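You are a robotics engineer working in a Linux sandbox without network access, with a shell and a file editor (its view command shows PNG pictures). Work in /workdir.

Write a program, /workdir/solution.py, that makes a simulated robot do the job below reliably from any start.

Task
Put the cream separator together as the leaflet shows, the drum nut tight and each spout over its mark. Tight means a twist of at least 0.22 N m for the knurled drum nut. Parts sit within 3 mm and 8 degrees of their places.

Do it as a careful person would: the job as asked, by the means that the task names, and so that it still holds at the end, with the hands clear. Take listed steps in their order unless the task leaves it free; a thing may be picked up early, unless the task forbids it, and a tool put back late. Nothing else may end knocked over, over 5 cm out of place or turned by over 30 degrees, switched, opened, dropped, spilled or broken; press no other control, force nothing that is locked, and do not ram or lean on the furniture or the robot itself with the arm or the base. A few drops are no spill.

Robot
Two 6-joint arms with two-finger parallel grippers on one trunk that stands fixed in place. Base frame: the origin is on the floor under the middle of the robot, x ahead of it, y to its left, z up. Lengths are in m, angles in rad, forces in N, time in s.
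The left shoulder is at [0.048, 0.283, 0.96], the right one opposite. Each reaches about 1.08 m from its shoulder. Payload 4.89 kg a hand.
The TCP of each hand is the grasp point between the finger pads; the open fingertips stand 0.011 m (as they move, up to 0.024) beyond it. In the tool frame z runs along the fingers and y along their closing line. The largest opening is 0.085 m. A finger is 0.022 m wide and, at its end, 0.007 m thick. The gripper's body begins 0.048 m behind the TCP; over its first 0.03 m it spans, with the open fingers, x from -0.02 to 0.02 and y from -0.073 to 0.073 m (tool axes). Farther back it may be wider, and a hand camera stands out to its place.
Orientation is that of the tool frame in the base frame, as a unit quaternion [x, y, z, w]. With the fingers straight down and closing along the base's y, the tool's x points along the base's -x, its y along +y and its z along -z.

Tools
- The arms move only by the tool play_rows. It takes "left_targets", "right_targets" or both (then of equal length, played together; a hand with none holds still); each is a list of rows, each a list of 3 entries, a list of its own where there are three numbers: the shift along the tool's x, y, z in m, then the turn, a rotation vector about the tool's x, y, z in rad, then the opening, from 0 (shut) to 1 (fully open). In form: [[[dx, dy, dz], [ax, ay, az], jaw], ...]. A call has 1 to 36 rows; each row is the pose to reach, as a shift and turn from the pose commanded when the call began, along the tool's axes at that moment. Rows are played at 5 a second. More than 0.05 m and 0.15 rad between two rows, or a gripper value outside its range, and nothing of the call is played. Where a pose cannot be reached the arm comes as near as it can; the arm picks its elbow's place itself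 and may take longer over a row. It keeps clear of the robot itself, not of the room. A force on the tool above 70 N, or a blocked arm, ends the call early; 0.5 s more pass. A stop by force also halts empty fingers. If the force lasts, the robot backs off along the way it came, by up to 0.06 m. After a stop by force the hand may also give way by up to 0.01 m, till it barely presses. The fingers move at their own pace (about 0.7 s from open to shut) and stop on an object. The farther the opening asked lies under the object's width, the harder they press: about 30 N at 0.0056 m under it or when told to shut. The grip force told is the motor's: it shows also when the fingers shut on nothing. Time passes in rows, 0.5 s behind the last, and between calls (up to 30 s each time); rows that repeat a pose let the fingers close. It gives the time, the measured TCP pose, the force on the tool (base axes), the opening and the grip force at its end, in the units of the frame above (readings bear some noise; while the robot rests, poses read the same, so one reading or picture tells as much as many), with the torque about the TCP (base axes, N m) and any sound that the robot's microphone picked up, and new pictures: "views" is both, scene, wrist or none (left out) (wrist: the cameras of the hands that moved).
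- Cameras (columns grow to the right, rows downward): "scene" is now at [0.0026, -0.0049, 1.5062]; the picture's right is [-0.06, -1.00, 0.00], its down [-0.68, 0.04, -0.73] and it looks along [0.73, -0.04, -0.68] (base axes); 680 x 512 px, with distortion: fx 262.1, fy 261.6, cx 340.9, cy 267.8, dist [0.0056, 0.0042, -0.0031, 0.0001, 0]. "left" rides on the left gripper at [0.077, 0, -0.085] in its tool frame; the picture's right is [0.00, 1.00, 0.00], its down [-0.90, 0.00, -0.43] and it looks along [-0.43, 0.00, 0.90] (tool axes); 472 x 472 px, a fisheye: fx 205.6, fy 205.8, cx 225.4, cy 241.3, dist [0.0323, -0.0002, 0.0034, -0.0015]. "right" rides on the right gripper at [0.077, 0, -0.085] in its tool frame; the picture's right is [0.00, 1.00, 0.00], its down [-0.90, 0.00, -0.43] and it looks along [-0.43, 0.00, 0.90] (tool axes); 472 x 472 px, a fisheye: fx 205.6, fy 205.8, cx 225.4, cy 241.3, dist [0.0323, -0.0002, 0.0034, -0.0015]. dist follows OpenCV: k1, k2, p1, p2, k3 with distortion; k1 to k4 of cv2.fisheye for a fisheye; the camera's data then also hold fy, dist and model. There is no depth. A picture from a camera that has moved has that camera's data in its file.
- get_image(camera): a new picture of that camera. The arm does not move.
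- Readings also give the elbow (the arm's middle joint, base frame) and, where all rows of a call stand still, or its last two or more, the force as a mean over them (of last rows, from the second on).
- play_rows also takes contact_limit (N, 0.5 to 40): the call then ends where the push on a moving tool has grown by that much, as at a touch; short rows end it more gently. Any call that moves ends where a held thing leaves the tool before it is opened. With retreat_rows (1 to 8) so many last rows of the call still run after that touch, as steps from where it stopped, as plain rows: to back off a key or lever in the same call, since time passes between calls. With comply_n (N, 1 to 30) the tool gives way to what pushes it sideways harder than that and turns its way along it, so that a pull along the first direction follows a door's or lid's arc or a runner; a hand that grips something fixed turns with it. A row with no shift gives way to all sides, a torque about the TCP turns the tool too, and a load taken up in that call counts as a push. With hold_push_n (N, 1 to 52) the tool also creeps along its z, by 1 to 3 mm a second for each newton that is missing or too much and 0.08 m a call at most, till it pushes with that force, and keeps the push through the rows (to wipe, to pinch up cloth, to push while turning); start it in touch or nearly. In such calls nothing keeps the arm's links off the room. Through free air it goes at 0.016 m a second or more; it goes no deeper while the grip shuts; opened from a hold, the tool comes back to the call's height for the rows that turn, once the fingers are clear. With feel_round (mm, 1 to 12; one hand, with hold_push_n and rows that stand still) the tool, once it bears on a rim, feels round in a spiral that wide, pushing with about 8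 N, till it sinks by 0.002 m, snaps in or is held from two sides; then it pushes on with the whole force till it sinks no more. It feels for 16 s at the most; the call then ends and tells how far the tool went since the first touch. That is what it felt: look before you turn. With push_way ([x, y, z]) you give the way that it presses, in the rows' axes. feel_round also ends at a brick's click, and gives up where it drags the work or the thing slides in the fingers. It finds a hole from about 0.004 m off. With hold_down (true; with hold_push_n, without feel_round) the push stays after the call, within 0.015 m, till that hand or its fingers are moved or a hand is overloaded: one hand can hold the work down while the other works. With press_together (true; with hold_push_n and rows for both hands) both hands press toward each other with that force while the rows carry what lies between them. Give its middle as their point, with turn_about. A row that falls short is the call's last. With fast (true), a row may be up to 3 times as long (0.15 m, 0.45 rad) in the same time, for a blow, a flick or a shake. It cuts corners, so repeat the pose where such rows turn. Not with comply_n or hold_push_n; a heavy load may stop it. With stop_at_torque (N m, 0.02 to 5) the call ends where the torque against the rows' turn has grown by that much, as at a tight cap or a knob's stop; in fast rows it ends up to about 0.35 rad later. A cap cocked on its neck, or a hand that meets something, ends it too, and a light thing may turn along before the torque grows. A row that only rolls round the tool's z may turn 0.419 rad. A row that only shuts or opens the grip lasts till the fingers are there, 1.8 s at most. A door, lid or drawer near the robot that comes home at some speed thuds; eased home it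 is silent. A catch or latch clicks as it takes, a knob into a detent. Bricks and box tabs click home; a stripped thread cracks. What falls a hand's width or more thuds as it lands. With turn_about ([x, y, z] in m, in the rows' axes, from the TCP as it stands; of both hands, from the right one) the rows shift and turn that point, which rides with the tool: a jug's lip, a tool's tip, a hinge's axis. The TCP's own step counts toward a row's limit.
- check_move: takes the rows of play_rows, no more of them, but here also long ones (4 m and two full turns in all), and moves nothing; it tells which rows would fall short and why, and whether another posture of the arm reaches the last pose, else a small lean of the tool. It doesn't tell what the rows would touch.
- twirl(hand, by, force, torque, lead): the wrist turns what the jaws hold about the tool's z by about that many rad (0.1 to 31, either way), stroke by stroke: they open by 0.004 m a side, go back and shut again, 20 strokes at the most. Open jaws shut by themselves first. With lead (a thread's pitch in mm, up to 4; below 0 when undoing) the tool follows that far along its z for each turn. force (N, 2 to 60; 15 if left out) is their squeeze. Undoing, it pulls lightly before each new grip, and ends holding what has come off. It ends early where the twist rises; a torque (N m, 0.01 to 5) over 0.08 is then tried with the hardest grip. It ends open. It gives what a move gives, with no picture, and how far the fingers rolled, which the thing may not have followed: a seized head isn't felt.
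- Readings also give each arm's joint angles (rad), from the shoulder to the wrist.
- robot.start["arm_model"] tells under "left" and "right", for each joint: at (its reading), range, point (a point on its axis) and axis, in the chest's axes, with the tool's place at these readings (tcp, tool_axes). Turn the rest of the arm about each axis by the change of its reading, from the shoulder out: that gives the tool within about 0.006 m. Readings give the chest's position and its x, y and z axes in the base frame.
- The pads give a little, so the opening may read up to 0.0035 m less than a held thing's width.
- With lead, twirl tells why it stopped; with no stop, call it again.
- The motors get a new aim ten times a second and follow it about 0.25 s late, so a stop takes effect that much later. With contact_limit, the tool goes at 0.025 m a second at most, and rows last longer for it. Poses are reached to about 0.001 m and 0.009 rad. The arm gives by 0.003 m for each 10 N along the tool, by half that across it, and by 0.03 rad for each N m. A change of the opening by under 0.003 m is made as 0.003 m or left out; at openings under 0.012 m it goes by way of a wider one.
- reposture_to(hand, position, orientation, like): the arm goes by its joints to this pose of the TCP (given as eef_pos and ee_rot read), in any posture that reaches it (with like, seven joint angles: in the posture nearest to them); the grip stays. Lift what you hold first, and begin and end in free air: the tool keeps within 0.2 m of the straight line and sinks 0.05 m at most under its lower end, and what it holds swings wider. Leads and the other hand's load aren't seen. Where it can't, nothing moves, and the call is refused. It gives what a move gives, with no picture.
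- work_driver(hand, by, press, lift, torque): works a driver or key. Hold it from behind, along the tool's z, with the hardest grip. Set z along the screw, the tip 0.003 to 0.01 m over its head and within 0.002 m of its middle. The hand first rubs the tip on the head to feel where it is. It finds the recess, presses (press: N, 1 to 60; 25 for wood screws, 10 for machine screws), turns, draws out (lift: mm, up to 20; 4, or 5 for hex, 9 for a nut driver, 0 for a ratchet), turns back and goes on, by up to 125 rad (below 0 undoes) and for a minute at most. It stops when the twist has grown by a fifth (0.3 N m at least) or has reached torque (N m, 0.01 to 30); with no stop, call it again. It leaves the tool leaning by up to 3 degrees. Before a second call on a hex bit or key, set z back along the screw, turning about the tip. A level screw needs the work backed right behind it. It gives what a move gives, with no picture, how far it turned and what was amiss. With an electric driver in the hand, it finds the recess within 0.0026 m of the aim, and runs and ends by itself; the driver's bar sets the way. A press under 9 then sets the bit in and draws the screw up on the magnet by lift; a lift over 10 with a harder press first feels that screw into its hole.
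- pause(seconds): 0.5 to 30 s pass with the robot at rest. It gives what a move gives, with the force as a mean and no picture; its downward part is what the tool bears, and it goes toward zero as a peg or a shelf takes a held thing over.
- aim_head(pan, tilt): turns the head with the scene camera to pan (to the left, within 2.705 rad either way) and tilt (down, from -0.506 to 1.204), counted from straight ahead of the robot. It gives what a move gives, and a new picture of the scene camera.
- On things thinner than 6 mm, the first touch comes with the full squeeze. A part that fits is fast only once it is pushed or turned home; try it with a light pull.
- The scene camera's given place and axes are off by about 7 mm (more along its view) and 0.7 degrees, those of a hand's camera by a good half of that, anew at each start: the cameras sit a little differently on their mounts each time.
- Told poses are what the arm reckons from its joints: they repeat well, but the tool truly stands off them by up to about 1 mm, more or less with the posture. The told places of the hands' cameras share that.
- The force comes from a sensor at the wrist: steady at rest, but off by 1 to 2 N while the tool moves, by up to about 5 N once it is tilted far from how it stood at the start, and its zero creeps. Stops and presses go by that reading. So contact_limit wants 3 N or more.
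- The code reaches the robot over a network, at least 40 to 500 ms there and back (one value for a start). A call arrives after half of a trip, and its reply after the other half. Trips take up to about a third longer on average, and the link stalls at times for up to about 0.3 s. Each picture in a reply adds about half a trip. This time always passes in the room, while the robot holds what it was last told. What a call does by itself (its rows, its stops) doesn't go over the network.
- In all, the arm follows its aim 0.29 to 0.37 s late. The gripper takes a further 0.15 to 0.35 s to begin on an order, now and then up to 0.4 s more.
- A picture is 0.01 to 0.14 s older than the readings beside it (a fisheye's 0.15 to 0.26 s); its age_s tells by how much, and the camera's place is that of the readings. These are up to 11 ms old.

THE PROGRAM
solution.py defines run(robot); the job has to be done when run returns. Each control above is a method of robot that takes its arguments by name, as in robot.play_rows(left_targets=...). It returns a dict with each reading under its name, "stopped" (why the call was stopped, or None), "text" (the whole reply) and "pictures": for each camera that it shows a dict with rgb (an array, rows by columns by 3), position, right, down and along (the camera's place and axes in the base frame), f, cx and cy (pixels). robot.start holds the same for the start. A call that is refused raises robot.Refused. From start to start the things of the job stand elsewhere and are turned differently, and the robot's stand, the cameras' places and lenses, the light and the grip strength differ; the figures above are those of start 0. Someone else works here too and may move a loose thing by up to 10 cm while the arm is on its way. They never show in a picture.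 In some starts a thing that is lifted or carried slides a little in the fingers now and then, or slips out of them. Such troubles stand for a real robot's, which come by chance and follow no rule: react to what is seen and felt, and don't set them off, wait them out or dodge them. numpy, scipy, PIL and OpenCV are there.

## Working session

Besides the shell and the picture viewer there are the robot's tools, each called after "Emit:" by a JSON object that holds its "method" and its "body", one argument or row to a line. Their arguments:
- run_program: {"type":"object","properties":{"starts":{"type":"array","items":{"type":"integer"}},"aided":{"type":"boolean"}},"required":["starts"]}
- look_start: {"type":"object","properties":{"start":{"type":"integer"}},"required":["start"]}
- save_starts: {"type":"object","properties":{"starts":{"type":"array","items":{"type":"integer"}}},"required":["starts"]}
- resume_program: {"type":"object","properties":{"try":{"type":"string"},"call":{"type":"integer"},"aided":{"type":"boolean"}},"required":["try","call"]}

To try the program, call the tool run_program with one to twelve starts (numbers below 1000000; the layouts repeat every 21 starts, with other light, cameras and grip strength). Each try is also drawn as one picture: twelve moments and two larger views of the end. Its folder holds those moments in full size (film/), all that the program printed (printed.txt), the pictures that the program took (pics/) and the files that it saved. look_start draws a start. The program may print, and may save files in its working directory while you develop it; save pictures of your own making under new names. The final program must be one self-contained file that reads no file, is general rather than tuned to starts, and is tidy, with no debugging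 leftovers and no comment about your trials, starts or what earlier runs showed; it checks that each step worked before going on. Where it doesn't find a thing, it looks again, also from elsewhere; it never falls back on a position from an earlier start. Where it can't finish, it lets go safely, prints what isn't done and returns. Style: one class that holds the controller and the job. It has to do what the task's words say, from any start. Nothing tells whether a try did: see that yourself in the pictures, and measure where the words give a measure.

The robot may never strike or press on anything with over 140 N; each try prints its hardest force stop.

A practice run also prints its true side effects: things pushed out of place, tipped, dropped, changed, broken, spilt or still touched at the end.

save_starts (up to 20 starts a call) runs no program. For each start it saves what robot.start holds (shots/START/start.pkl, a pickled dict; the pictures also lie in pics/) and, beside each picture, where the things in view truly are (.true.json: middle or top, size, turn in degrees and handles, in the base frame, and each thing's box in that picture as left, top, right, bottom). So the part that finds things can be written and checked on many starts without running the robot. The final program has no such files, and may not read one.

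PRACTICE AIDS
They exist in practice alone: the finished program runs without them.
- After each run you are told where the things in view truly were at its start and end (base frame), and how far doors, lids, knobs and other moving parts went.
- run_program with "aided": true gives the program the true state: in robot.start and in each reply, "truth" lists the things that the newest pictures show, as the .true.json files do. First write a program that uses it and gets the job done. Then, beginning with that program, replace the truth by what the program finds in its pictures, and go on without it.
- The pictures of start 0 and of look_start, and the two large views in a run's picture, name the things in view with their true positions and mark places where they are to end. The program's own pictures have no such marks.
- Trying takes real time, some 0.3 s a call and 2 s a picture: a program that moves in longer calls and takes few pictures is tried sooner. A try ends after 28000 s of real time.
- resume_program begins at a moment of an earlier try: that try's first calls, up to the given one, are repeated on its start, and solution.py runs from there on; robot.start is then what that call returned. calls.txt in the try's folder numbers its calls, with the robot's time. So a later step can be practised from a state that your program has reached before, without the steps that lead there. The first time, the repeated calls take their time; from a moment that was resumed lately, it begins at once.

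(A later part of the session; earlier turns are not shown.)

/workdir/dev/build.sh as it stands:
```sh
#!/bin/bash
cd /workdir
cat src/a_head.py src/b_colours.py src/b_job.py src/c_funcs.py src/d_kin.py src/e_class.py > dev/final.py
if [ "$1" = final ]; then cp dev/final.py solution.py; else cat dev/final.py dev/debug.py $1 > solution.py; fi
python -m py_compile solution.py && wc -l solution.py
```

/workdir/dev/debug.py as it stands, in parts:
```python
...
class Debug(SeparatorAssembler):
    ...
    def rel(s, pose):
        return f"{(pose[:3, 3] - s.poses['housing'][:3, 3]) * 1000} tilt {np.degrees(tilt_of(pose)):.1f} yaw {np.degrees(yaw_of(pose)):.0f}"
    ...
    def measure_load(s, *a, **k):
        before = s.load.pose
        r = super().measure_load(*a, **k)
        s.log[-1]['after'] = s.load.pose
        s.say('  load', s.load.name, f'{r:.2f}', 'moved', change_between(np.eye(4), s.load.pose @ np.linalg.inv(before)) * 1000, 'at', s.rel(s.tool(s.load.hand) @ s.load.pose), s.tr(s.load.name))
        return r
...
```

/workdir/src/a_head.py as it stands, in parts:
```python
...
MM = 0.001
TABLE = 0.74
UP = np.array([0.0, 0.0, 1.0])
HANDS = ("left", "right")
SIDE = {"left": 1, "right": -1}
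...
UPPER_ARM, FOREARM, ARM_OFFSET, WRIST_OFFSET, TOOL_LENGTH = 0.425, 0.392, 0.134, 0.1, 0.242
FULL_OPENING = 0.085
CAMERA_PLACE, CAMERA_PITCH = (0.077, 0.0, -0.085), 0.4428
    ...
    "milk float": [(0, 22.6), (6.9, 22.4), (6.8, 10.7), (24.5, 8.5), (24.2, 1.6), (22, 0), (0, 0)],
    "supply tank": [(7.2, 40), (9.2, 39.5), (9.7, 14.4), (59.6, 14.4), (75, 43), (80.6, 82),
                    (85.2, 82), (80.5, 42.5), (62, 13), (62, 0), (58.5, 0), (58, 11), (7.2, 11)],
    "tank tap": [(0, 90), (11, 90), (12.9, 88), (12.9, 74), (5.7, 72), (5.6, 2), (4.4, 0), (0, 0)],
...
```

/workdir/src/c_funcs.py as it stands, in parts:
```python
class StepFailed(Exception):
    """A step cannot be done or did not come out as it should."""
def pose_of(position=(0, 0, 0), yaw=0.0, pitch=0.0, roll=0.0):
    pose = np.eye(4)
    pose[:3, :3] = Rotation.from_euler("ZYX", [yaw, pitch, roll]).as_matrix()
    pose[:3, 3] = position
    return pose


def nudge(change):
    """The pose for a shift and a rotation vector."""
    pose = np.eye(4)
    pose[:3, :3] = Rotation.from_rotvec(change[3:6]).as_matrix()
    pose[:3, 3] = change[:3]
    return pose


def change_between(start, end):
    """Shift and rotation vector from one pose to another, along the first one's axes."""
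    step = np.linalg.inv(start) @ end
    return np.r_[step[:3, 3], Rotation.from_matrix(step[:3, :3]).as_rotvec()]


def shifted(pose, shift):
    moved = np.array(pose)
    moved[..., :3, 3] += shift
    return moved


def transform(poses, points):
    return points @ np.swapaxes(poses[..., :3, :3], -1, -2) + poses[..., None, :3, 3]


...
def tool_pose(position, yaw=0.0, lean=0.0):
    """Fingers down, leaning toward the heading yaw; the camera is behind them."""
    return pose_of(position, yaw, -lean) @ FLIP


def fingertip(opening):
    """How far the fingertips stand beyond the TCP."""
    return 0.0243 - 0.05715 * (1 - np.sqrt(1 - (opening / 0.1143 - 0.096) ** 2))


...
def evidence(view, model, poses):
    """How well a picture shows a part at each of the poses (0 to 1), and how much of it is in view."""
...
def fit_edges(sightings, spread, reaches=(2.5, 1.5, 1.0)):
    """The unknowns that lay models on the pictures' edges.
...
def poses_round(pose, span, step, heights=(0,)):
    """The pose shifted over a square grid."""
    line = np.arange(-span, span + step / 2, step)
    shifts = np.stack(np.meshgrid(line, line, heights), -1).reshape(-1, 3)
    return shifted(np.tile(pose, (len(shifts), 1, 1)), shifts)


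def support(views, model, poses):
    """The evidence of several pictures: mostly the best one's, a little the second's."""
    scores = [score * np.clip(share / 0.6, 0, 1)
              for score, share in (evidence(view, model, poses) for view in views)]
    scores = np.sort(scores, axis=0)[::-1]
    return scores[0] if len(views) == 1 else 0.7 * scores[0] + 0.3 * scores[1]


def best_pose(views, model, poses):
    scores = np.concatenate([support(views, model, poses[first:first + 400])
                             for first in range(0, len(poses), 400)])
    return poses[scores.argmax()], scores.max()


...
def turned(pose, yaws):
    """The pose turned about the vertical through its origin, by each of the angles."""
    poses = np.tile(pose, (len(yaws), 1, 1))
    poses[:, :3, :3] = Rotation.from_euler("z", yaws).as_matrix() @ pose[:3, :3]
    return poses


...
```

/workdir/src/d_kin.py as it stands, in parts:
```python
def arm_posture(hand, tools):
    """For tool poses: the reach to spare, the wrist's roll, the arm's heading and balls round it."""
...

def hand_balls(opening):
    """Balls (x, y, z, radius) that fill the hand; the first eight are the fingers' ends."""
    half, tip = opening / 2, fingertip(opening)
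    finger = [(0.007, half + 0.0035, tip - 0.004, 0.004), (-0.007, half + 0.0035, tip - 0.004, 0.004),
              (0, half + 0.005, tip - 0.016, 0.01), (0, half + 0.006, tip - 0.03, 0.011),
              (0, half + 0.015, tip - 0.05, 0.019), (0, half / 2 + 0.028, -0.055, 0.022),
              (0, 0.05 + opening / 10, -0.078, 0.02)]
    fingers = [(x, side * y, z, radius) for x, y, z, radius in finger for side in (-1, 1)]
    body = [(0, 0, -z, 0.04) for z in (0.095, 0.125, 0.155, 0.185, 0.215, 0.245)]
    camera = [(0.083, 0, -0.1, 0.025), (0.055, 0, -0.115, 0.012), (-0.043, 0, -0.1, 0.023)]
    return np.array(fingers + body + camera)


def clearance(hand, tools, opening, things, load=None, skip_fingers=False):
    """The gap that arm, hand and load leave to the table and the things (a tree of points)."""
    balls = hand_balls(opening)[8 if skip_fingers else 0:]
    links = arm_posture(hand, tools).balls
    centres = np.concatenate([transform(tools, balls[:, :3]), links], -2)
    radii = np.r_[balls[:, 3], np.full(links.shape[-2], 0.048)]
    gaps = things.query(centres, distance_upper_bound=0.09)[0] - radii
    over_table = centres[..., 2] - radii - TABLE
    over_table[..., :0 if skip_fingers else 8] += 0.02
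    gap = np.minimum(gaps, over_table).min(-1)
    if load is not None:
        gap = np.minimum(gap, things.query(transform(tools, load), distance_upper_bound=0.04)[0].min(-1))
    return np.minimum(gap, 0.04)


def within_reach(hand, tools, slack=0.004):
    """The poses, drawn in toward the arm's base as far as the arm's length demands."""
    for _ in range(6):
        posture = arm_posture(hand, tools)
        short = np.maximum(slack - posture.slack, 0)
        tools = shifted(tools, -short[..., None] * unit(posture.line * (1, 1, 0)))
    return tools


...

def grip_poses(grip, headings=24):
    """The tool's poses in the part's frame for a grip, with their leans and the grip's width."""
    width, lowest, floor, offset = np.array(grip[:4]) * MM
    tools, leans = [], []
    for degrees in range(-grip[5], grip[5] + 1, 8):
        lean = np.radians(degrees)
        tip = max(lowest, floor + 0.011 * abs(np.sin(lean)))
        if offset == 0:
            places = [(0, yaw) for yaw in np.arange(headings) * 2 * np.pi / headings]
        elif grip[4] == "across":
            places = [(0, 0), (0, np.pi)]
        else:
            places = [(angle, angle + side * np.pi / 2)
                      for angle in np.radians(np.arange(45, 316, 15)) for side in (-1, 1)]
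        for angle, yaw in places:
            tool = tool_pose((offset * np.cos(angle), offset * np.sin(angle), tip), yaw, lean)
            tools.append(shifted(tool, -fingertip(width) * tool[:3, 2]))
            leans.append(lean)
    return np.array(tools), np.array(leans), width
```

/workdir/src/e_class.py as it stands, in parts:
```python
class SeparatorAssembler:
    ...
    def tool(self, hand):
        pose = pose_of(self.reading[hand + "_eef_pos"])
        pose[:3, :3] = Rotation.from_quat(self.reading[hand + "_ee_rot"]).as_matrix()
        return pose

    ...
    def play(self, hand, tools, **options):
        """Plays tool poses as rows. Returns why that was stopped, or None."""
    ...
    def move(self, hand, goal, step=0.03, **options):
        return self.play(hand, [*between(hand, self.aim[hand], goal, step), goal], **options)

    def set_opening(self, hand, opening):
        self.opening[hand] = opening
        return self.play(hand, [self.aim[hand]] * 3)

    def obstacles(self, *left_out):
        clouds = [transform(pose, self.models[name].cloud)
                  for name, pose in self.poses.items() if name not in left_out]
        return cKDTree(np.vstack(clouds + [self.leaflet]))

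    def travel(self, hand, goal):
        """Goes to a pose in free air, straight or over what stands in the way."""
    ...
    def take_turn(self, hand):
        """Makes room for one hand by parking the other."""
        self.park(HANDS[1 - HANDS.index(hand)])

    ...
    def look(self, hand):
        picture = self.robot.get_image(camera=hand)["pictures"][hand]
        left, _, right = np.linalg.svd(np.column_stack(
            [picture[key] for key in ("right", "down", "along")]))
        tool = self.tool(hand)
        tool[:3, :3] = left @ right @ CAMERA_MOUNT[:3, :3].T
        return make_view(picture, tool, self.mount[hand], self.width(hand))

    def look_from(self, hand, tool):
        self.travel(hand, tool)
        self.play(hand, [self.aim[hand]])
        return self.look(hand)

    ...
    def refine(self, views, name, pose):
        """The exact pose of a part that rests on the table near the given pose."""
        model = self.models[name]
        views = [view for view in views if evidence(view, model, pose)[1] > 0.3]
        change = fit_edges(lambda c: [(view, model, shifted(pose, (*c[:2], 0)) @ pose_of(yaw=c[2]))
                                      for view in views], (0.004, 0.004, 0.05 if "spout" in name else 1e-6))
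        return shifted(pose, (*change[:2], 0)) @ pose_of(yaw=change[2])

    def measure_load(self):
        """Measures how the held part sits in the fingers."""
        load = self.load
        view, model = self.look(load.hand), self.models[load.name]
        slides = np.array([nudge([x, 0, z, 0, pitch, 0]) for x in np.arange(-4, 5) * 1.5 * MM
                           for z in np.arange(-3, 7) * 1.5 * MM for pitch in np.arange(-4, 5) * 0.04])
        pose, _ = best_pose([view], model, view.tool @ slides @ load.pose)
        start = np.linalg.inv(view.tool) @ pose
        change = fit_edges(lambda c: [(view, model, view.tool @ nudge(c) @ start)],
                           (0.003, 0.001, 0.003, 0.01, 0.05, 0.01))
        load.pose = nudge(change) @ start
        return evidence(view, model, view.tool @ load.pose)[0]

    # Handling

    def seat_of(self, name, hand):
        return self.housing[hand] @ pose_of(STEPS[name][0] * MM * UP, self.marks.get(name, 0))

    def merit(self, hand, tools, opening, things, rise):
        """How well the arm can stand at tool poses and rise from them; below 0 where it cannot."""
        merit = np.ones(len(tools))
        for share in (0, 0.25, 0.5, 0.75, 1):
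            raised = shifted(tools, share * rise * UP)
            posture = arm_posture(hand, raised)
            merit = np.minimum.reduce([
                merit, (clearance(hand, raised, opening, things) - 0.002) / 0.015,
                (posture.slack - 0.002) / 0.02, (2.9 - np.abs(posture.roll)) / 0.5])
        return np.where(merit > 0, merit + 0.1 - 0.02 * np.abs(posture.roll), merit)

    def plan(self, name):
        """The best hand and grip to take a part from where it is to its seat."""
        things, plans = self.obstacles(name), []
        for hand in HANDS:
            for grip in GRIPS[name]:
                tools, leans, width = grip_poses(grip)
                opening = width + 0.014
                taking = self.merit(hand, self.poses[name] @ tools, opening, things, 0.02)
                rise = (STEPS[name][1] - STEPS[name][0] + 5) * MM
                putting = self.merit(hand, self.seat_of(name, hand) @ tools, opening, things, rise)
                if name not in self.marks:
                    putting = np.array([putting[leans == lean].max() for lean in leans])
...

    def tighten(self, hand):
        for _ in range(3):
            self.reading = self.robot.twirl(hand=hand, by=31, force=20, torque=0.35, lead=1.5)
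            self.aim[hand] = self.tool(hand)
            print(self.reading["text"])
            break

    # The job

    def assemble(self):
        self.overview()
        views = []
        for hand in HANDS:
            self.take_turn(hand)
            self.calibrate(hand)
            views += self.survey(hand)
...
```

View /workdir/pics/a.png

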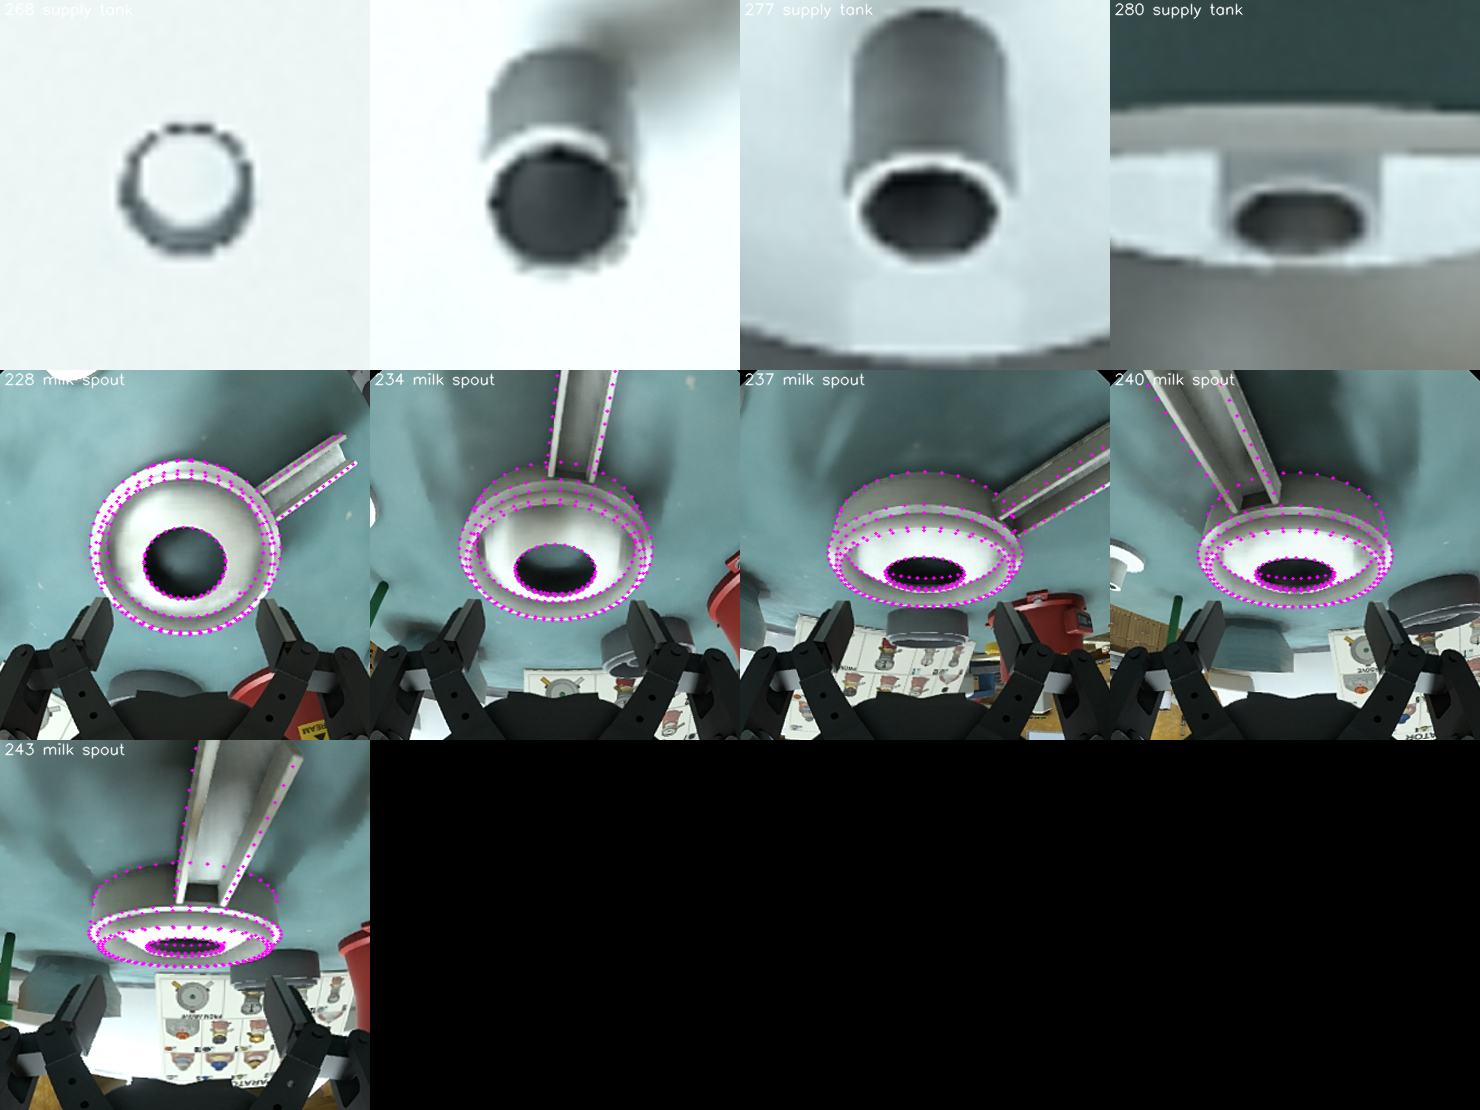

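```bash
cd /workdir && python - <<'EOF'
s=open('src/a_head.py').read()
s=s.replace('''[(7.2, 40), (9.2, 39.5), (9.7, 14.4), (59.6, 14.4), (75, 43), (80.6, 82),
                    (85.2, 82), (80.5, 42.5), (62, 13), (62, 0), (58.5, 0), (58, 11), (7.2, 11)]''',
'''[(0, 14.3), (7.4, 14.3), (7.5, 40), (9.7, 40), (9.9, 14.3), (59.6, 14.3),
                    (75, 40), (80.7, 82), (85.4, 82), (81, 43), (74, 26), (62, 13), (62, 0),
                    (58.5, 0), (58, 11), (0, 11)]''')
open('src/a_head.py','w').write(s)
open('src/b_job.py','w').write('''
# The leaflet's steps: each part with the height in mm of its foot when it is seated.
STEPS = {
    "drum bottom": 76.3, "disc stack": 82, "parting cone": 97, "drum hood": 82, "drum nut": 142,
    "milk spout": 100, "cream spout": 122, "float chamber": 144, "milk float": 161,
    "supply tank": 178, "tank tap": 192,
}
NUT_TWIST = 0.22

# Grips in mm: width, height of the grip point, height of the surface under the fingertips,
# distance from the part's axis; whether the fingers close along that radius; greatest lean (deg).
CHANNEL_GRIP = (22, 12, 2, 81, False, 24)
HOLE_GRIP = (40, 18, 4, 42, True, 40)
GRIPS = {
    "drum bottom": (20, 46, 6, 0, False, 40),
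    "disc stack": (28, 42.5, 32, 0, False, 40),
    "parting cone": (33, 31, 21.5, 0, False, 40),
    "drum hood": (42, 50, 40, 0, False, 40),
    "drum nut": (36, 9, 1.5, 0, False, 40),
    "milk spout": CHANNEL_GRIP,
    "cream spout": CHANNEL_GRIP,
    "float chamber": (58, 25.5, 18.5, 0, False, 24),
    "milk float": (14, 18, 11, 0, False, 32),
    "supply tank": (19.5, 26, 16, 0, False, 24),
    "tank tap": (26, 80, 0, 0, False, 56),
}
''')
s=open('src/d_kin.py').read()
a=s.index('def clearance'); b=s.index('def within_reach')
s=s[:a]+'''def clearance(hand, tools, opening, things, load=None):
    """The gap that arm, hand and load leave to the table and the things (a tree of points)."""
    balls, links = hand_balls(opening), arm_posture(hand, tools).balls
    centres = np.concatenate([transform(tools, balls[:, :3]), links], -2)
    radii = np.r_[balls[:, 3], np.full(links.shape[-2], 0.048)]
    gaps = things.query(centres, distance_upper_bound=0.09)[0] - radii
    over_table = centres[..., 2] - radii - TABLE
    over_table[..., :FINGER_ENDS] += 0.04 * (over_table[..., :FINGER_ENDS] > 0.001)
    gap = np.minimum(gaps, over_table).min(-1)
    if load is not None:
        points = transform(tools, load)
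        gap = np.minimum(gap, things.query(points, distance_upper_bound=0.04)[0].min(-1))
        gap = np.minimum(gap, points[..., 2].min(-1) - TABLE)
    return np.minimum(gap, 0.04)


'''+s[b:]
s=s.replace('the first eight are the fingers\' ends','the fingers\' ends come first')
s=s.replace("\n\ndef hand_balls","\n\nFINGER_ENDS = 8\n\n\ndef hand_balls")
a=s.index('def grip_poses')
s=s[:a]+'''def grip_poses(model, grip):
    """The tool's poses in the part's frame for a grip, their leans, and the grip's width."""
    (width, height, floor, offset), (radial, most) = np.array(grip[:4]) * MM, grip[4:]
    if radial:
        places = [(angle, angle + side * np.pi / 2)
                  for angle in np.radians(np.arange(45, 316, 15)) for side in (-1, 1)]
    else:
        places = [(0, yaw) for yaw in np.radians(np.arange(0, 360, 180 if offset else 15))]
    tools, leans = [], []
    for lean in np.radians(np.arange(-most, most + 1, 8)):
        lowest = floor + 0.011 * abs(np.sin(lean)) + 0.006 * np.cos(lean)
        for angle, yaw in places:
            point = (offset * np.cos(angle), offset * np.sin(angle), max(height, lowest))
            tools.append(tool_pose(point, yaw, lean) @ pose_of((0.006 - fingertip(width)) * UP))
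            leans.append(lean)
    tools, balls = np.array(tools), hand_balls(width + SPARE_OPENING)[FINGER_ENDS:]
    gaps = cKDTree(model.cloud).query(transform(tools, balls[:, :3]))[0] - balls[:, 3]
    free = gaps.min(1) > 0.002
    return tools[free], np.array(leans)[free], width
'''
open('src/d_kin.py','w').write(s)
s=open('src/a_head.py').read()
s=s.replace("FULL_OPENING = 0.085","FULL_OPENING, SPARE_OPENING = 0.085, 0.014")
open('src/a_head.py','w').write(s)

s=open('src/c_funcs.py').read()
s+='''

def blurred(view):
    """The view with its edges smeared out, for searches in coarse steps."""
    return SimpleNamespace(**{**vars(view), "edges": 2 * cv2.GaussianBlur(view.edges, (0, 0), 1.5)})


def fit_pose(view, model, pose, frame, spread):
    """The pose near the given one that fits the picture best, and the evidence for it.

    spread tells how far it may shift and turn along the axes of frame.
    """
    local = np.linalg.inv(frame) @ pose
    change = fit_edges(lambda values: [(view, model, frame @ nudge(values) @ local)], spread)
    pose = frame @ nudge(change) @ local
    return pose, evidence(view, model, pose)[0]
'''
open('src/c_funcs.py','w').write(s)

s=open('src/e_class.py').read()
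a=s.index('    def measure_load'); b=s.index('    # The job')
s=s[:a]+'''    def measure_load(self):
        """Notes whether and how the held part has slid in the fingers."""
        load = self.load
        view, model = self.look(load.hand), self.models[load.name]
        pose, pads = view.tool @ load.pose, view.tool @ pose_of(0.012 * UP)
        spread = (0.003, 0.0007, 0.003, 0.007, 0.05, 0.007)
        before = evidence(view, model, pose)[0]
        fitted, score = fit_pose(view, model, pose, pads, spread)
        if max(score, before) < 0.8 * load.score:
            slides = np.array([nudge([x, 0, z, 0, pitch, 0]) for x in np.arange(-5, 6) * 1.5 * MM
                               for z in np.arange(-3, 9) * 1.5 * MM for pitch in np.arange(-8, 9) * 0.04])
            poses = pads @ slides @ np.linalg.inv(pads) @ pose
            scores = scores_of([blurred(view)], model, poses)
            fits = [fit_pose(view, model, poses[index], pads, spread) for index in np.argsort(-scores)[:8]]
            fitted, score = max(fits + [(fitted, score + 0.02)], key=lambda fit: fit[1])
        if score > 1.12 * before + 0.01:
            load.pose = np.linalg.inv(view.tool) @ fitted
        self.dbg = (before, score, np.linalg.inv(view.tool) @ fitted)
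        return max(score, before)

    # Handling

    def settle(self, hand, goal):
        """Goes the last bit to a pose in free air, as exactly as the arm can."""
        for _ in range(3):
            self.move(hand, goal, 0.015)
            error = change_between(goal, self.tool(hand))
            if np.linalg.norm(error[:3]) < 0.6 * MM and np.linalg.norm(error[3:]) < 0.006:
                return
            self.aim[hand] = goal @ nudge(0.8 * error)

    def seat_of(self, name, hand):
        return self.housing[hand] @ pose_of(STEPS[name] * MM * UP, self.marks.get(name, 0))

    def drop_of(self, name):
        """How far above its seat a part has to come in to pass over what is there."""
        top = max(self.poses[other][2, 3] + self.models[other].height
                  for other in ["housing"] + self.seated)
        return top + 0.015 - TABLE - STEPS[name] * MM

    def merit(self, hand, tools, opening, things, rise):
        """How well the arm can stand at tool poses and rise from them; below 0 where it cannot."""
        merit = np.ones(len(tools))
        for share in (0, 0.25, 0.5, 0.75, 1):
            raised = shifted(tools, share * rise * UP)
            posture = arm_posture(hand, raised)
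            merit = np.minimum.reduce([
                merit, (clearance(hand, raised, opening, things) - 0.002) / 0.015,
                (posture.slack - 0.002) / 0.02, (2.95 - np.abs(posture.roll)) / 0.3])
        return np.where(merit > 0, merit + 0.1 - 0.03 * np.abs(posture.roll), merit)

    def plan(self, name):
        """The best hand and grip to take a part from where it is to its seat."""
        things, plans, pose = self.obstacles(name), [], self.poses[name]
        for hand in HANDS:
            tools, leans, width = grip_poses(self.models[name], GRIPS[name])
            opening = width + SPARE_OPENING
            taking = self.merit(hand, pose @ tools, opening, things, 0.02)
            putting = self.merit(hand, self.seat_of(name, hand) @ tools, opening, things,
                                 self.drop_of(name))
            if name in self.marks:
                putting[tools[:, 0, 0] > 0] = -1
            else:
                putting = np.array([putting[leans == lean].max() for lean in leans])
            if name == "drum nut":
                putting[leans != 0] = -1
            worst = np.minimum(taking, putting)
            value = worst + 0.3 * (taking + putting) - 0.8 * np.abs(leans)
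            value = np.where(worst > 0, value - 2 * max(0, -SIDE[hand] * pose[1, 3]), -9)
            index = value.argmax()
            plans.append(SimpleNamespace(hand=hand, tool=tools[index], width=width,
                                         opening=opening, value=value[index]))
        best = max(plans, key=lambda plan: plan.value)
        if best.value == -9:
            raise StepFailed(f"no way to bring the {name} to its seat")
        return best

    def pick(self, name):
        plan, model = self.plan(name), self.models[name]
        hand = plan.hand
        self.take_turn(hand)
        self.opening[hand] = plan.opening
        grip = self.poses[name] @ plan.tool
        rise = TABLE + model.height + 0.05 - grip[2, 3]
        view = self.look_from(hand, shifted(grip, rise * UP))
        pose, score = best_pose([view], model, poses_round(self.poses[name], 0.004, MM))
        self.poses[name] = self.refine([view], name, pose)
        grip = self.poses[name] @ plan.tool
        self.settle(hand, within_reach(hand, shifted(grip, (rise - 0.02) * UP), 0.002))
        self.move(hand, grip, 0.005, contact_limit=8)
        self.set_opening(hand, 0)
        if abs(self.width(hand) - plan.width) > 0.005:
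            raise StepFailed(f"the {name} is not between the fingers")
        view = self.look(hand)
        pose = self.refine([view], name, self.poses.pop(name))
        self.load = SimpleNamespace(hand=hand, name=name, opening=plan.opening,
                                    score=evidence(view, model, pose)[0],
                                    pose=np.linalg.inv(view.tool) @ pose)
        self.move(hand, within_reach(hand, shifted(self.aim[hand], 0.03 * UP)), 0.01)
        self.measure_load()

    def put(self):
        load = self.load
        hand, name = load.hand, load.name
        seat, things, drop = self.seat_of(name, hand), self.obstacles(), self.drop_of(name)
        if name not in self.marks:
            seats = turned(seat, np.radians(np.arange(0, 360, 7.5)))
            tools = seats @ np.linalg.inv(load.pose)
            seat = seats[self.merit(hand, tools, load.opening, things, drop).argmax()]
        self.travel(hand, shifted(seat, drop * UP) @ np.linalg.inv(load.pose))
        self.measure_load()
        goal = seat @ np.linalg.inv(load.pose)
        self.settle(hand, shifted(goal, (drop - 0.01) * UP))
        self.measure_load()
        self.move(hand, shifted(goal, -0.008 * UP), 0.0025, contact_limit=6)
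        self.measure_load()
        if name == "drum bottom" and self.tool(hand)[2, 3] > goal[2, 3] + 0.003:
            self.turn_in(hand, seat)
        if name == "drum nut":
            self.tighten(hand)
        self.poses[name] = self.tool(hand) @ load.pose
        self.set_opening(hand, load.opening)
        self.load = None
        self.move(hand, within_reach(hand, shifted(self.aim[hand], 0.07 * UP)), 0.015)
        self.look(hand)
        self.seated.append(name)

    def turn_in(self, hand, seat):
        start = self.aim[hand]
        way = -np.sign(arm_posture(hand, start).roll)
        tools = turned(seat, way * np.arange(1, 31) * 0.04) @ np.linalg.inv(seat) @ start
        self.play(hand, tools, hold_push_n=6, stop_at_torque=0.12, push_way=(-start[2, :3]).tolist())
        self.aim[hand] = self.tool(hand)
        self.measure_load()
        self.move(hand, shifted(self.aim[hand], -0.02 * UP), 0.0025, contact_limit=10)
        self.measure_load()

    def tighten(self, hand):
        start = self.aim[hand]
        for k in range(2):
            start = self.aim[hand]
            self.play(hand, [start @ pose_of(yaw=0.1 * row) for row in range(1, 11)], hold_push_n=6)
            self.aim[hand] = self.tool(hand)
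            self.measure_load()
        for _ in range(6):
            self.reading = self.robot.twirl(hand=hand, by=8, force=20, torque=0.35, lead=1.5)
            self.aim[hand] = self.tool(hand)
            self.opening[hand] = self.width(hand)
            self.measure_load()
            if self.reading["stopped"]:
                break

'''+s[b:]
open('src/e_class.py','w').write(s)
s=open('src/c_funcs.py').read()
s=s.replace('''def best_pose(views, model, poses):
    scores = np.concatenate([support(views, model, poses[first:first + 400])
                             for first in range(0, len(poses), 400)])
''','''def scores_of(views, model, poses):
    return np.concatenate([support(views, model, poses[first:first + 400])
                           for first in range(0, len(poses), 400)])


def best_pose(views, model, poses):
    scores = scores_of(views, model, poses)
''')
open('src/c_funcs.py','w').write(s)
s=open('dev/debug.py').read()
s=s.replace("""f'{r:.2f}', 'moved', change_between(np.eye(4), s.load.pose @ np.linalg.inv(before)) * 1000,""",
"""f'{s.load.score:.2f} {s.dbg[0]:.2f} {s.dbg[1]:.2f}', 'kept' if before is s.load.pose else 'SLID', 'fit', s.rel(s.log[-1]['tool'] @ s.dbg[2])[:-8],""")
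open('dev/debug.py','w').write(s)
EOF
dev/build.sh
```

```text
1087 solution.py
```

Emit:
{"method": "run_program", "body": {
  "starts": [1],
  "aided": true
}}

```text
start 1: the program ran to its end; ended at 758 s after 291 calls; force stops 0; side effects: none; picture: runs/009_start1/film.png
truly, at the start (base frame, m): drum bottom middle [0.753, 0.2, 0.779], turned 4.0 degrees; disc stack middle [0.703, 0.082, 0.764], turned -127.0 degrees; parting cone middle [0.658, 0.498, 0.758], turned 126.0 degrees; drum hood middle [0.936, 0.073, 0.77], turned 162.0 degrees; milk spout middle [0.647, -0.167, 0.754], turned -42.0 degrees; cream spout middle [1.012, 0.281, 0.754], turned -107.0 degrees; float chamber middle [0.846, -0.244, 0.76], turned -7.0 degrees; milk float middle [0.79, 0.464, 0.752], turned 11.0 degrees; supply tank middle [0.901, -0.455, 0.781], turned 66.0 degrees; tank tap middle [0.631, -0.344, 0.785], turned -63.0 degrees; knurled drum nut middle [0.623, 0.275, 0.747], turned 108.0 degrees
truly, at the end (base frame, m): milk spout middle [0.778, 0.028, 0.854], turned -140.0 degrees; cream spout middle [0.777, -0.028, 0.876], turned -40.0 degrees; float chamber middle [0.8, 0.0, 0.904], turned 15.0 degrees; milk float middle [0.8, -0.001, 0.913], turned -38.0 degrees; supply tank middle [0.8, 0.0, 0.959], turned 103.0 degrees; tank tap middle [0.8, 0.0, 0.977], turned -40.0 degrees; tap holder middle [0.695, -0.39, 0.756], turned -90.0 degrees
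.5] tilt 0.8 at [  0.3  -1.  159.5] tilt 0.7 yaw -45 true [ -0.7  -0.6 161. ] tilt 0 yaw -128.0
#247 t=666   jaw 28 -> 27.9 grip 0.1 F [ 0.4 -0.9 -0.7]
#249 t=669 PUT milk float true [ -0.7  -0.6 161. ] tilt 0 yaw -128.0
#249 t=669 plan supply tank right value 1.76 lean 0 [ 101.4 -455.6    0. ] tilt 0.0 yaw -0 true [ 100.3 -454.6    0. ] tilt 0 yaw -24.0 0.4s
#255 t=687   guarded False off goal [-0.4 -0.6 -0.2] F [ 0.7 -0.6  0.4]
#256 t=689   jaw 0 -> 19.5 grip 41.6 F [-0.1 -0.8  1.9]
#259 t=691   load supply tank 0.46 0.44 0.44 kept fit [ 101.2 -455.3   30.2] tilt 0. at [ 101.  -455.2   30. ] tilt 0.2 yaw -0 true [ 100.3 -454.6   30. ] tilt 0 yaw -24.0
#261 t=698   load supply tank 0.46 0.14 0.16 kept fit [  0.7  -0.4 200.8] tilt 0. at [  0.4  -0.4 200.6] tilt 0.0 yaw 37 true [  0.3  -0.6 201. ] tilt 0 yaw 14.0
#265 t=703   load supply tank 0.46 0.13 0.15 kept fit [ -0.1   0.5 190.4] tilt 0. at [ -0.4   0.5 190.2] tilt 0.0 yaw 38 true [ -0.7   0.4 190. ] tilt 0 yaw 14.0
   #266 play_rows  []
#266 t=707   guarded True off goal [ 0.4 -0.3  7.9] F [ 0.7 -1.5 -1.8]
#267 t=707   load supply tank 0.46 0.13 0.15 kept fit [  0.6  -0.3 178.2] tilt 0. at [  0.3  -0.3 177.9] tilt 0.0 yaw 37 true [ -0.7  -0.6 178. ] tilt 0 yaw 13.0
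#268 t=709   jaw 34 -> 33.2 grip 0.1 F [ 1.1 -1.2  0. ]
#270 t=712 PUT supply tank true [  0.3  -0.6 178. ] tilt 0 yaw 13.0
#270 t=712 plan tank tap right value 1.53 lean 16 [-168.1 -342.9    0. ] tilt 0.0 yaw 0 true [-169.7 -343.6    0. ] tilt 0 yaw -153.0 0.5s
#275 t=723   guarded False off goal [ 0.2 -0.4  0.2] F [ 0.2 -0.8  1.3]
#276 t=725   jaw 0 -> 26.0 grip 41.9 F [ 0.5 -0.6  1.6]
#279 t=727   load tank tap 0.52 0.54 0.54 kept fit [-168.  -343.4   29.2] tilt 0. at [-168.5 -343.1   29.4] tilt 0.1 yaw -0 true [-168.7 -342.6   29. ] tilt 0 yaw -153.0
#281 t=734   load tank tap 0.52 0.33 0.35 kept fit [  0.7  -0.  275.2] tilt 0. at [ -0.3  -0.4 275.6] tilt 0.3 yaw 23 true [ -0.7  -0.6 275. ] tilt 0 yaw -130.0
#284 t=737   load tank tap 0.52 0.32 0.34 kept fit [  0.9   1.  264.4] tilt 0. at [ -0.1   0.7 265. ] tilt 0.3 yaw 23 true [ -0.7   0.4 265. ] tilt 0 yaw -130.0
   #286 play_rows  []
#286 t=748   guarded True off goal [0.2 0.5 8.1] F [ 0.7 -0.6  1.9]
#287 t=748   load tank tap 0.52 0.21 0.36 SLID fit [ 14.1   7.4 193.1] tilt 10. at [ 14.    7.3 193.1] tilt 10.7 yaw 22 true [ -0.7   0.4 192. ] tilt 0 yaw -130.0
#288 t=750   jaw 40 -> 40.3 grip 0.0 F [ 0.6 -0.8  0.9]
#290 t=752 PUT tank tap true [ -0.7   0.4 192. ] tilt 0 yaw -130.0
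```

```bash
cd /workdir && cut -c1-230 runs/009_start1/printed.txt | grep -v "jaw\|play_rows  \[\]" | head -90
```

```text
#15 t=38 cal left [ 1.7 -2.9 -0.6 -8.5 -5.7 -2.3] [799.8  -0.2 740. ] {'milk spout': np.float64(129.5)}
#34 t=75 cal right [-0.2  0.8  2.4 -4.4 -2.4  1. ] [800.7  -0.4 740. ] {'milk spout': np.float64(129.5), 'cream spout': np.float64(229.5)}
#40 t=85 plan drum bottom left value 1.75 lean 0 [-47.2 199.9   0. ] tilt 0.0 yaw -0 true [-47.7 200.4   0. ] tilt 0 yaw -86.0 0.5s
#47 t=109   guarded False off goal [-0.2  0.5  0.5] F [-0.1 -0.5  0.1]
#51 t=113   load drum bottom 0.44 0.32 0.35 kept fit [-48.1 200.3  30.6] tilt 0. at [-47.9 200.3  30.2] tilt 0.1 yaw -0 true [-48.7 200.4  30. ] tilt 0 yaw -86.0
#53 t=117   load drum bottom 0.44 0.46 0.48 kept fit [ -1.2   0.9 123. ] tilt 0.6 at [ -0.7   0.7 122.6] tilt 0.4 yaw -22 true [ -1.7   1.4 122. ] tilt 1 yaw -103.0
#55 t=119   load drum bottom 0.44 0.46 0.47 kept fit [ -1.2   0.2 112.6] tilt 0.6 at [ -0.6   0.1 112.1] tilt 0.3 yaw -22 true [ -1.7   0.4 112. ] tilt 1 yaw -103.0
#56 t=123   guarded True off goal [ 0.2 -0.2 22.2] F [ 0.6 -0.3 -0.5]
#57 t=123   load drum bottom 0.44 0.46 0.47 kept fit [-1.   0.4 91.1] tilt 0.6 at [-0.3  0.2 90.5] tilt 0.3 yaw -22 true [-0.7  0.4 90. ] tilt 1 yaw -103.0
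   #58 play_rows  ['stopped in row 24 (left hand): the torque grew by the amount asked; the commanded pose is now the measured one']
#59 t=129   load drum bottom 0.44 0.36 0.38 kept fit [-0.7  0.3 76.6] tilt 0. at [ 0.2  1.  76. ] tilt 0.5 yaw 27 true [-0.7  0.4 76. ] tilt 0 yaw -54.0
#60 t=131   guarded True off goal [ 0.1  0.  19.9] F [ 0.  -0.3 -0.3]
#61 t=131   load drum bottom 0.44 0.35 0.37 kept fit [-0.7  0.2 76.7] tilt 0. at [ 0.3  0.8 75.9] tilt 0.3 yaw 27 true [-0.7  0.4 76. ] tilt 0 yaw -54.0
#64 t=135 PUT drum bottom true [-0.7  0.4 76. ] tilt 0 yaw -54.0
#64 t=135 plan disc stack left value 0.81 lean 0 [-96.6  82.6   0. ] tilt 0.0 yaw 0 true [-97.7  82.4   0. ] tilt 0 yaw -217.0 0.5s
#69 t=145   guarded False off goal [-0.5  0.1  0. ] F [ 0.   0.  -0.2]
#73 t=150   load disc stack 0.29 0.28 0.28 kept fit [-96.7  82.2  29.9] tilt 0. at [-97.   82.2  29.6] tilt 0.2 yaw -0 true [-97.7  82.4  30. ] tilt 0 yaw -217.0
#75 t=154   load disc stack 0.29 0.26 0.27 kept fit [ -1.   -0.3 169. ] tilt 0. at [ -1.2  -0.4 168.8] tilt 0.4 yaw 30 true [ -1.7   0.4 169. ] tilt 0 yaw -187.0
#79 t=158   load disc stack 0.29 0.26 0.27 kept fit [ -0.9   0.4 158.4] tilt 0. at [ -1.1   0.3 158.1] tilt 0.2 yaw 30 true [ -1.7   0.4 159. ] tilt 0 yaw -187.0
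#81 t=168   guarded True off goal [ 0.2 -0.5  7.6] F [ 0.3 -0.1  0. ]
#82 t=168   load disc stack 0.29 0.16 0.18 kept fit [-0.2 -0.1 77.2] tilt 2. at [-0.7 -0.2 81.6] tilt 0.1 yaw 30 true [-0.7 -0.6 82. ] tilt 0 yaw -187.0
#85 t=173 PUT disc stack true [-0.7 -0.6 82. ] tilt 0 yaw -187.0
#85 t=173 plan parting cone left value 1.00 lean 0 [-142.2  497.9    0. ] tilt 0.0 yaw -0 true [-142.7  498.4    0. ] tilt 0 yaw 36.0 0.4s
#92 t=186   guarded False off goal [-0.3  0.2 -0.1] F [ 0.  -0.5  0. ]
#96 t=190   load parting cone 0.29 0.32 0.33 kept fit [-142.4  498.3   28.5] tilt 0 at [-142.8  497.8   29. ] tilt 0.1 yaw -0 true [-142.7  498.4   29. ] tilt 0 yaw 36.0
#98 t=198   load parting cone 0.29 0.26 0.27 kept fit [  0.8   0.9 170.8] tilt 0.7 at [  0.6   0.8 170.9] tilt 0.4 yaw -45 true [  1.3   1.4 171. ] tilt 0 yaw -12.0
#102 t=202   load parting cone 0.29 0.24 0.25 kept fit [ -0.3   0.  158.4] tilt 0.6 at [ -0.4  -0.2 158.4] tilt 0.4 yaw -45 true [  0.3   0.4 158. ] tilt 0 yaw -12.0
#103 t=210   guarded True off goal [-0.2 -0.4  7.7] F [-0.1 -0.1  0.6]
#104 t=210   load parting cone 0.29 0.16 0.18 kept fit [-0.8  0.4 97.4] tilt 0.6 at [-1.  -0.1 96.7] tilt 0.2 yaw -45 true [-0.7  0.4 97. ] tilt 0 yaw -13.0
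#107 t=214 PUT parting cone true [-0.7  0.4 97. ] tilt 0 yaw -13.0
#107 t=214 plan drum hood left value 0.90 lean 8 [136.7  73.5   0. ] tilt 0.0 yaw 0 true [135.3  73.4   0. ] tilt 0 yaw 72.0 0.8s
#112 t=224   guarded False off goal [-0.6  0.5 -0.6] F [-0.1 -0.6 -0.3]
#116 t=229   load drum hood 0.30 0.28 0.28 kept fit [135.8  73.6  30.6] tilt 0 at [135.7  73.6  30.4] tilt 0.2 yaw -0 true [135.3  73.4  30. ] tilt 0 yaw 72.0
#118 t=233   load drum hood 0.30 0.35 0.35 kept fit [ -1.1   0.2 169. ] tilt 0.2 at [ -1.2   0.2 168.8] tilt 0.2 yaw -15 true [ -0.7   0.4 169. ] tilt 0 yaw 57.0
#120 t=235   load drum hood 0.30 0.33 0.33 kept fit [ -0.7   0.5 159.2] tilt 0.2 at [ -0.9   0.5 159. ] tilt 0.2 yaw -15 true [ -0.7   0.4 159. ] tilt 0 yaw 57.0
#122 t=245   guarded True off goal [0.2 0.1 8.1] F [ 0.2 -0.1  0.3]
#123 t=245   load drum hood 0.30 0.19 0.21 kept fit [-0.5  0.2 82.5] tilt 0.8 at [-0.8  0.4 82.1] tilt 0.1 yaw -15 true [-0.7  0.4 82. ] tilt 0 yaw 57.0
#126 t=251 PUT drum hood true [-0.7  0.4 82. ] tilt 0 yaw 57.0
#126 t=251 plan drum nut left value 1.05 lean 0 [-177.5  275.4    0. ] tilt 0.0 yaw -0 true [-177.7  275.4    0. ] tilt 0 yaw 18.0 0.5s
#131 t=260   guarded False off goal [-0.  -0.1 -0.1] F [-0.1 -0.4 -0.9]
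#135 t=264   load drum nut 0.10 0.11 0.12 kept fit [-176.2  275.4   28. ] tilt 2. at [-178.   275.4   29.7] tilt 0.1 yaw -0 true [-177.7  275.4   29. ] tilt 0 yaw 18.0
#137 t=269   load drum nut 0.10 0.11 0.12 kept fit [ -0.6  -0.1 166.8] tilt 1.1 at [ -1.4   0.  167.7] tilt 0.2 yaw -15 true [ -1.7   0.4 167. ] tilt 1 yaw 3.0
#141 t=274   load drum nut 0.10 0.11 0.11 kept fit [ -0.2  -0.  157.2] tilt 0.7 at [ -1.5   0.2 158.5] tilt 0.2 yaw -15 true [ -1.7   0.4 158. ] tilt 1 yaw 3.0
#142 t=276   guarded True off goal [ 0.3 -0.1 18.5] F [ 0.3 -0.5  0.2]
#143 t=276   load drum nut 0.10 0.10 0.11 kept fit [ -0.5   0.3 152.4] tilt 1.2 at [ -0.5   0.2 152.5] tilt 0.1 yaw -15 true [ -0.7   0.4 152. ] tilt 0 yaw 3.0
#145 t=279   load drum nut 0.10 0.32 0.39 SLID fit [ -0.5  -0.5 151.1] tilt 2.1 at [ -0.5  -0.5 151.1] tilt 2.2 yaw -72 true [ -0.7   0.4 152. ] tilt 0 yaw -54.0
#147 t=282   load drum nut 0.10 0.31 0.30 kept fit [ -1.8  -0.6 150.6] tilt 0.5  at [ -1.6  -0.3 150.8] tilt 2.2 yaw -129 true [ -0.7   0.4 152. ] tilt 0 yaw -111.0
   #148 twirl  ['fingers rolled: 7.994', 'strokes: 4']
#149 t=324   load drum nut 0.10 0.32 0.30 kept fit [ -0.4  -0.4 149.1] tilt 0.6 at [ -0.5  -0.3 149. ] tilt 2.1 yaw -48 true [ -0.7   0.4 150. ] tilt 0 yaw -209.0
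   #150 twirl  ['fingers rolled: 7.994', 'strokes: 4']
#151 t=359   load drum nut 0.10 0.17 0.29 SLID fit [ -1.5  -0.4 146.3] tilt 1.3  at [ -1.5  -0.3 146.3] tilt 1.5 yaw -146 true [ -0.7   0.4 148. ] tilt 0 yaw 53.0
   #152 twirl  ['fingers rolled: 7.994', 'strokes: 4']
#153 t=402   load drum nut 0.10 0.30 0.43 SLID fit [ -0.4  -0.4 144.8] tilt 0.6 at [ -0.4  -0.3 144.8] tilt 0.6 yaw -64 true [ -0.7   0.4 145. ] tilt 0 yaw -46.0
   #154 twirl  ['fingers rolled: 7.994', 'strokes: 4']
#155 t=435   load drum nut 0.10 0.12 0.26 SLID fit [ -1.9   0.6 142.5] tilt 3.1  at [ -1.9   0.6 142.5] tilt 3.3 yaw -163 true [ -0.7   0.4 143. ] tilt 0 yaw -144.0
   #156 twirl  ['fingers rolled: 4.328', 'strokes: 4', 'stopped: the twist at the wrist rose to the torque asked for']
#157 t=473   load drum nut 0.10 0.05 0.09 SLID fit [ -1.    0.4 142.1] tilt 2 at [ -1.1   0.4 142.1] tilt 2.3 yaw 3 true [ -0.7   0.4 142. ] tilt 0 yaw -27.0
#160 t=478 PUT drum nut true [ -0.7   0.4 142. ] tilt 0 yaw -27.0
#160 t=478 plan milk spout right value 1.47 lean 0 [-128.2 -139.5    0. ] tilt 0.0 yaw -132 true [-129.6 -139.9    0. ] tilt 0 yaw -132.0 0.0s
#168 t=498   guarded False off goal [0.3 0.3 0.5] F [ 0.5 -0.4  0.1]
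#172 t=502   load milk spout 0.45 0.47 0.47 kept fit [-128.7 -140.5   28.6] tilt 0.6  at [-128.6 -140.5   28.6] tilt 0.4 yaw -132 true [-129.6 -139.9   28. ] tilt 1 yaw -132.0
#175 t=516   load milk spout 0.45 0.31 0.42 SLID fit [  0.8   0.1 170.2] tilt 0.9 at [  0.6  -0.1 170.5] tilt 0.7 yaw 129 true [  0.5   0.8 166. ] tilt 2 yaw -230.0
#177 t=518   load milk spout 0.45 0.42 0.46 kept fit [ -0.4   0.1 160.5] tilt 0.5 at [ -0.4  -0.3 161.2] tilt 0.1 yaw 129 true [ -0.5   0.8 158. ] tilt 2 yaw -230.0
#178 t=526   guarded True off goal [0.4 0.2 7.4] F [ 1.  -0.3  1.4]
#179 t=526   load milk spout 0.45 0.42 0.41 kept fit [ 0.   0.4 99.8] tilt 0.6 at [  0.3  -0.3 100.4] tilt 0.7 yaw 129 true [  0.5   0.8 100. ] tilt 0 yaw -230.0
#182 t=530 PUT milk spout true [  0.5   0.8 100. ] tilt 0 yaw -230.0
#182 t=530 plan cream spout left value 0.70 lean 8 [246.3 270.5   0. ] tilt 0.0 yaw 163 true [245.8 270.9   0. ] tilt 0 yaw -197.0 0.0s
#190 t=552   guarded False off goal [0.4 0.2 0.6] F [ 0.5 -0.3 -0.4]
#194 t=556   load cream spout 0.42 0.43 0.43 kept fit [245.4 271.   29.6] tilt 0.5 at [245.4 270.9  29.8] tilt 0.1 yaw 163 true [245.8 270.9  30. ] tilt 0 yaw -197.0
#197 t=572   load cream spout 0.42 0.17 0.49 SLID fit [ -0.6  -0.5 166.1] tilt 4.9  at [ -0.4  -0.6 166.2] tilt 4.9 yaw -130 true [  0.5   1.  161. ] tilt 4 yaw -130.0
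#201 t=576   load cream spout 0.42 0.50 0.49 kept fit [ -0.8  -0.2 161.9] tilt 0.1  at [ -0.6  -0.2 162.2] tilt 0.4 yaw -131 true [ -0.5  -0.  160. ] tilt 1 yaw -130.0
#202 t=582   guarded True off goal [ 0.5 -0.2  8.6] F [-0.2 -0.2  0.2]
#203 t=582   load cream spout 0.42 0.51 0.50 kept fit [ -0.6  -0.1 122.3] tilt 0.2  at [ -0.3  -0.1 122.6] tilt 0.1 yaw -131 true [ -0.5  -0.  121. ] tilt 0 yaw -130.0
#206 t=587 PUT cream spout true [ -0.5  -0.  122. ] tilt 0 yaw -130.0
#206 t=587 plan float chamber right value 1.76 lean 0 [  46.3 -244.4    0. ] tilt 0.0 yaw 0 true [  45.3 -243.6    0. ] tilt 0 yaw -97.0 0.5s
#214 t=607   guarded False off goal [ 0.3  0.1 -0.2] F [ 0.9 -0.8  0. ]
#218 t=611   load float chamber 0.43 0.35 0.35 kept fit [  45.9 -244.3   30.2] tilt 0 at [  45.8 -244.3   30.1] tilt 0.1 yaw -0 true [  45.3 -243.6   30. ] tilt 0 yaw -97.0
#220 t=616   load float chamber 0.43 0.26 0.28 kept fit [ -1.   -0.8 171.4] tilt 0. at [ -1.2  -0.8 171.3] tilt 0.4 yaw 23 true [ -1.7  -0.6 171. ] tilt 0 yaw -74.0
#223 t=620   load float chamber 0.43 0.25 0.27 kept fit [  0.3   0.  160.9] tilt 0. at [  0.2   0.  160.8] tilt 0.2 yaw 22 true [ -0.7  -0.6 161. ] tilt 0 yaw -75.0
#224 t=624   guarded True off goal [-0.1 -0.1  8. ] F [ 0.1 -0.7  1.3]
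#225 t=624   load float chamber 0.43 0.23 0.25 kept fit [  0.   -0.1 144.2] tilt 0. at [ -0.   -0.1 144. ] tilt 0.1 yaw 22 true [ -0.7   0.4 144. ] tilt 0 yaw -75.0
#228 t=629 PUT float chamber true [ -0.7   0.4 144. ] tilt 0 yaw -75.0
#228 t=629 plan milk float left value 0.62 lean 0 [-11. 464.   0.] tilt 0.0 yaw 0 true [-10.7 464.4   0. ] tilt 0 yaw -79.0 0.3s
#234 t=644   guarded False off goal [-0.2  0.   0.3] F [ 0.5 -0.2 -0.2]
#238 t=648   load milk float 0.20 0.18 0.20 kept fit [-11.  464.5  28.8] tilt 0. at [-11.5 464.2  29.6] tilt 0.2 yaw -0 true [-10.7 464.4  30. ] tilt 0 yaw -79.0
#240 t=655   load milk float 0.20 0.19 0.20 kept fit [ -0.2   0.4 200.9] tilt 1.2 at [ -0.9   0.9 201.8] tilt 0.2 yaw -45 true [ -0.7   0.4 202. ] tilt 0 yaw -128.0
#244 t=659   load milk float 0.20 0.20 0.21 kept fit [ -0.6  -0.2 189.1] tilt 0.8 at [ -1.1   0.1 189.5] tilt 0.4 yaw -45 true [ -0.7   0.4 189. ] tilt 0 yaw -128.0
#245 t=664   guarded True off goal [-0.1 -0.5  8.1] F [ 0.4 -0.8  0.1]
#246 t=664   load milk float 0.20 0.12 0.16 SLID fit [  0.4  -1.1 159.5] tilt 0.8 at [  0.3  -1.  159.5] tilt 0.7 yaw -45 true [ -0.7  -0.6 161. ] tilt 0 yaw -128.0
#249 t=669 PUT milk float true [ -0.7  -0.6 161. ] tilt 0 yaw -128.0
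```

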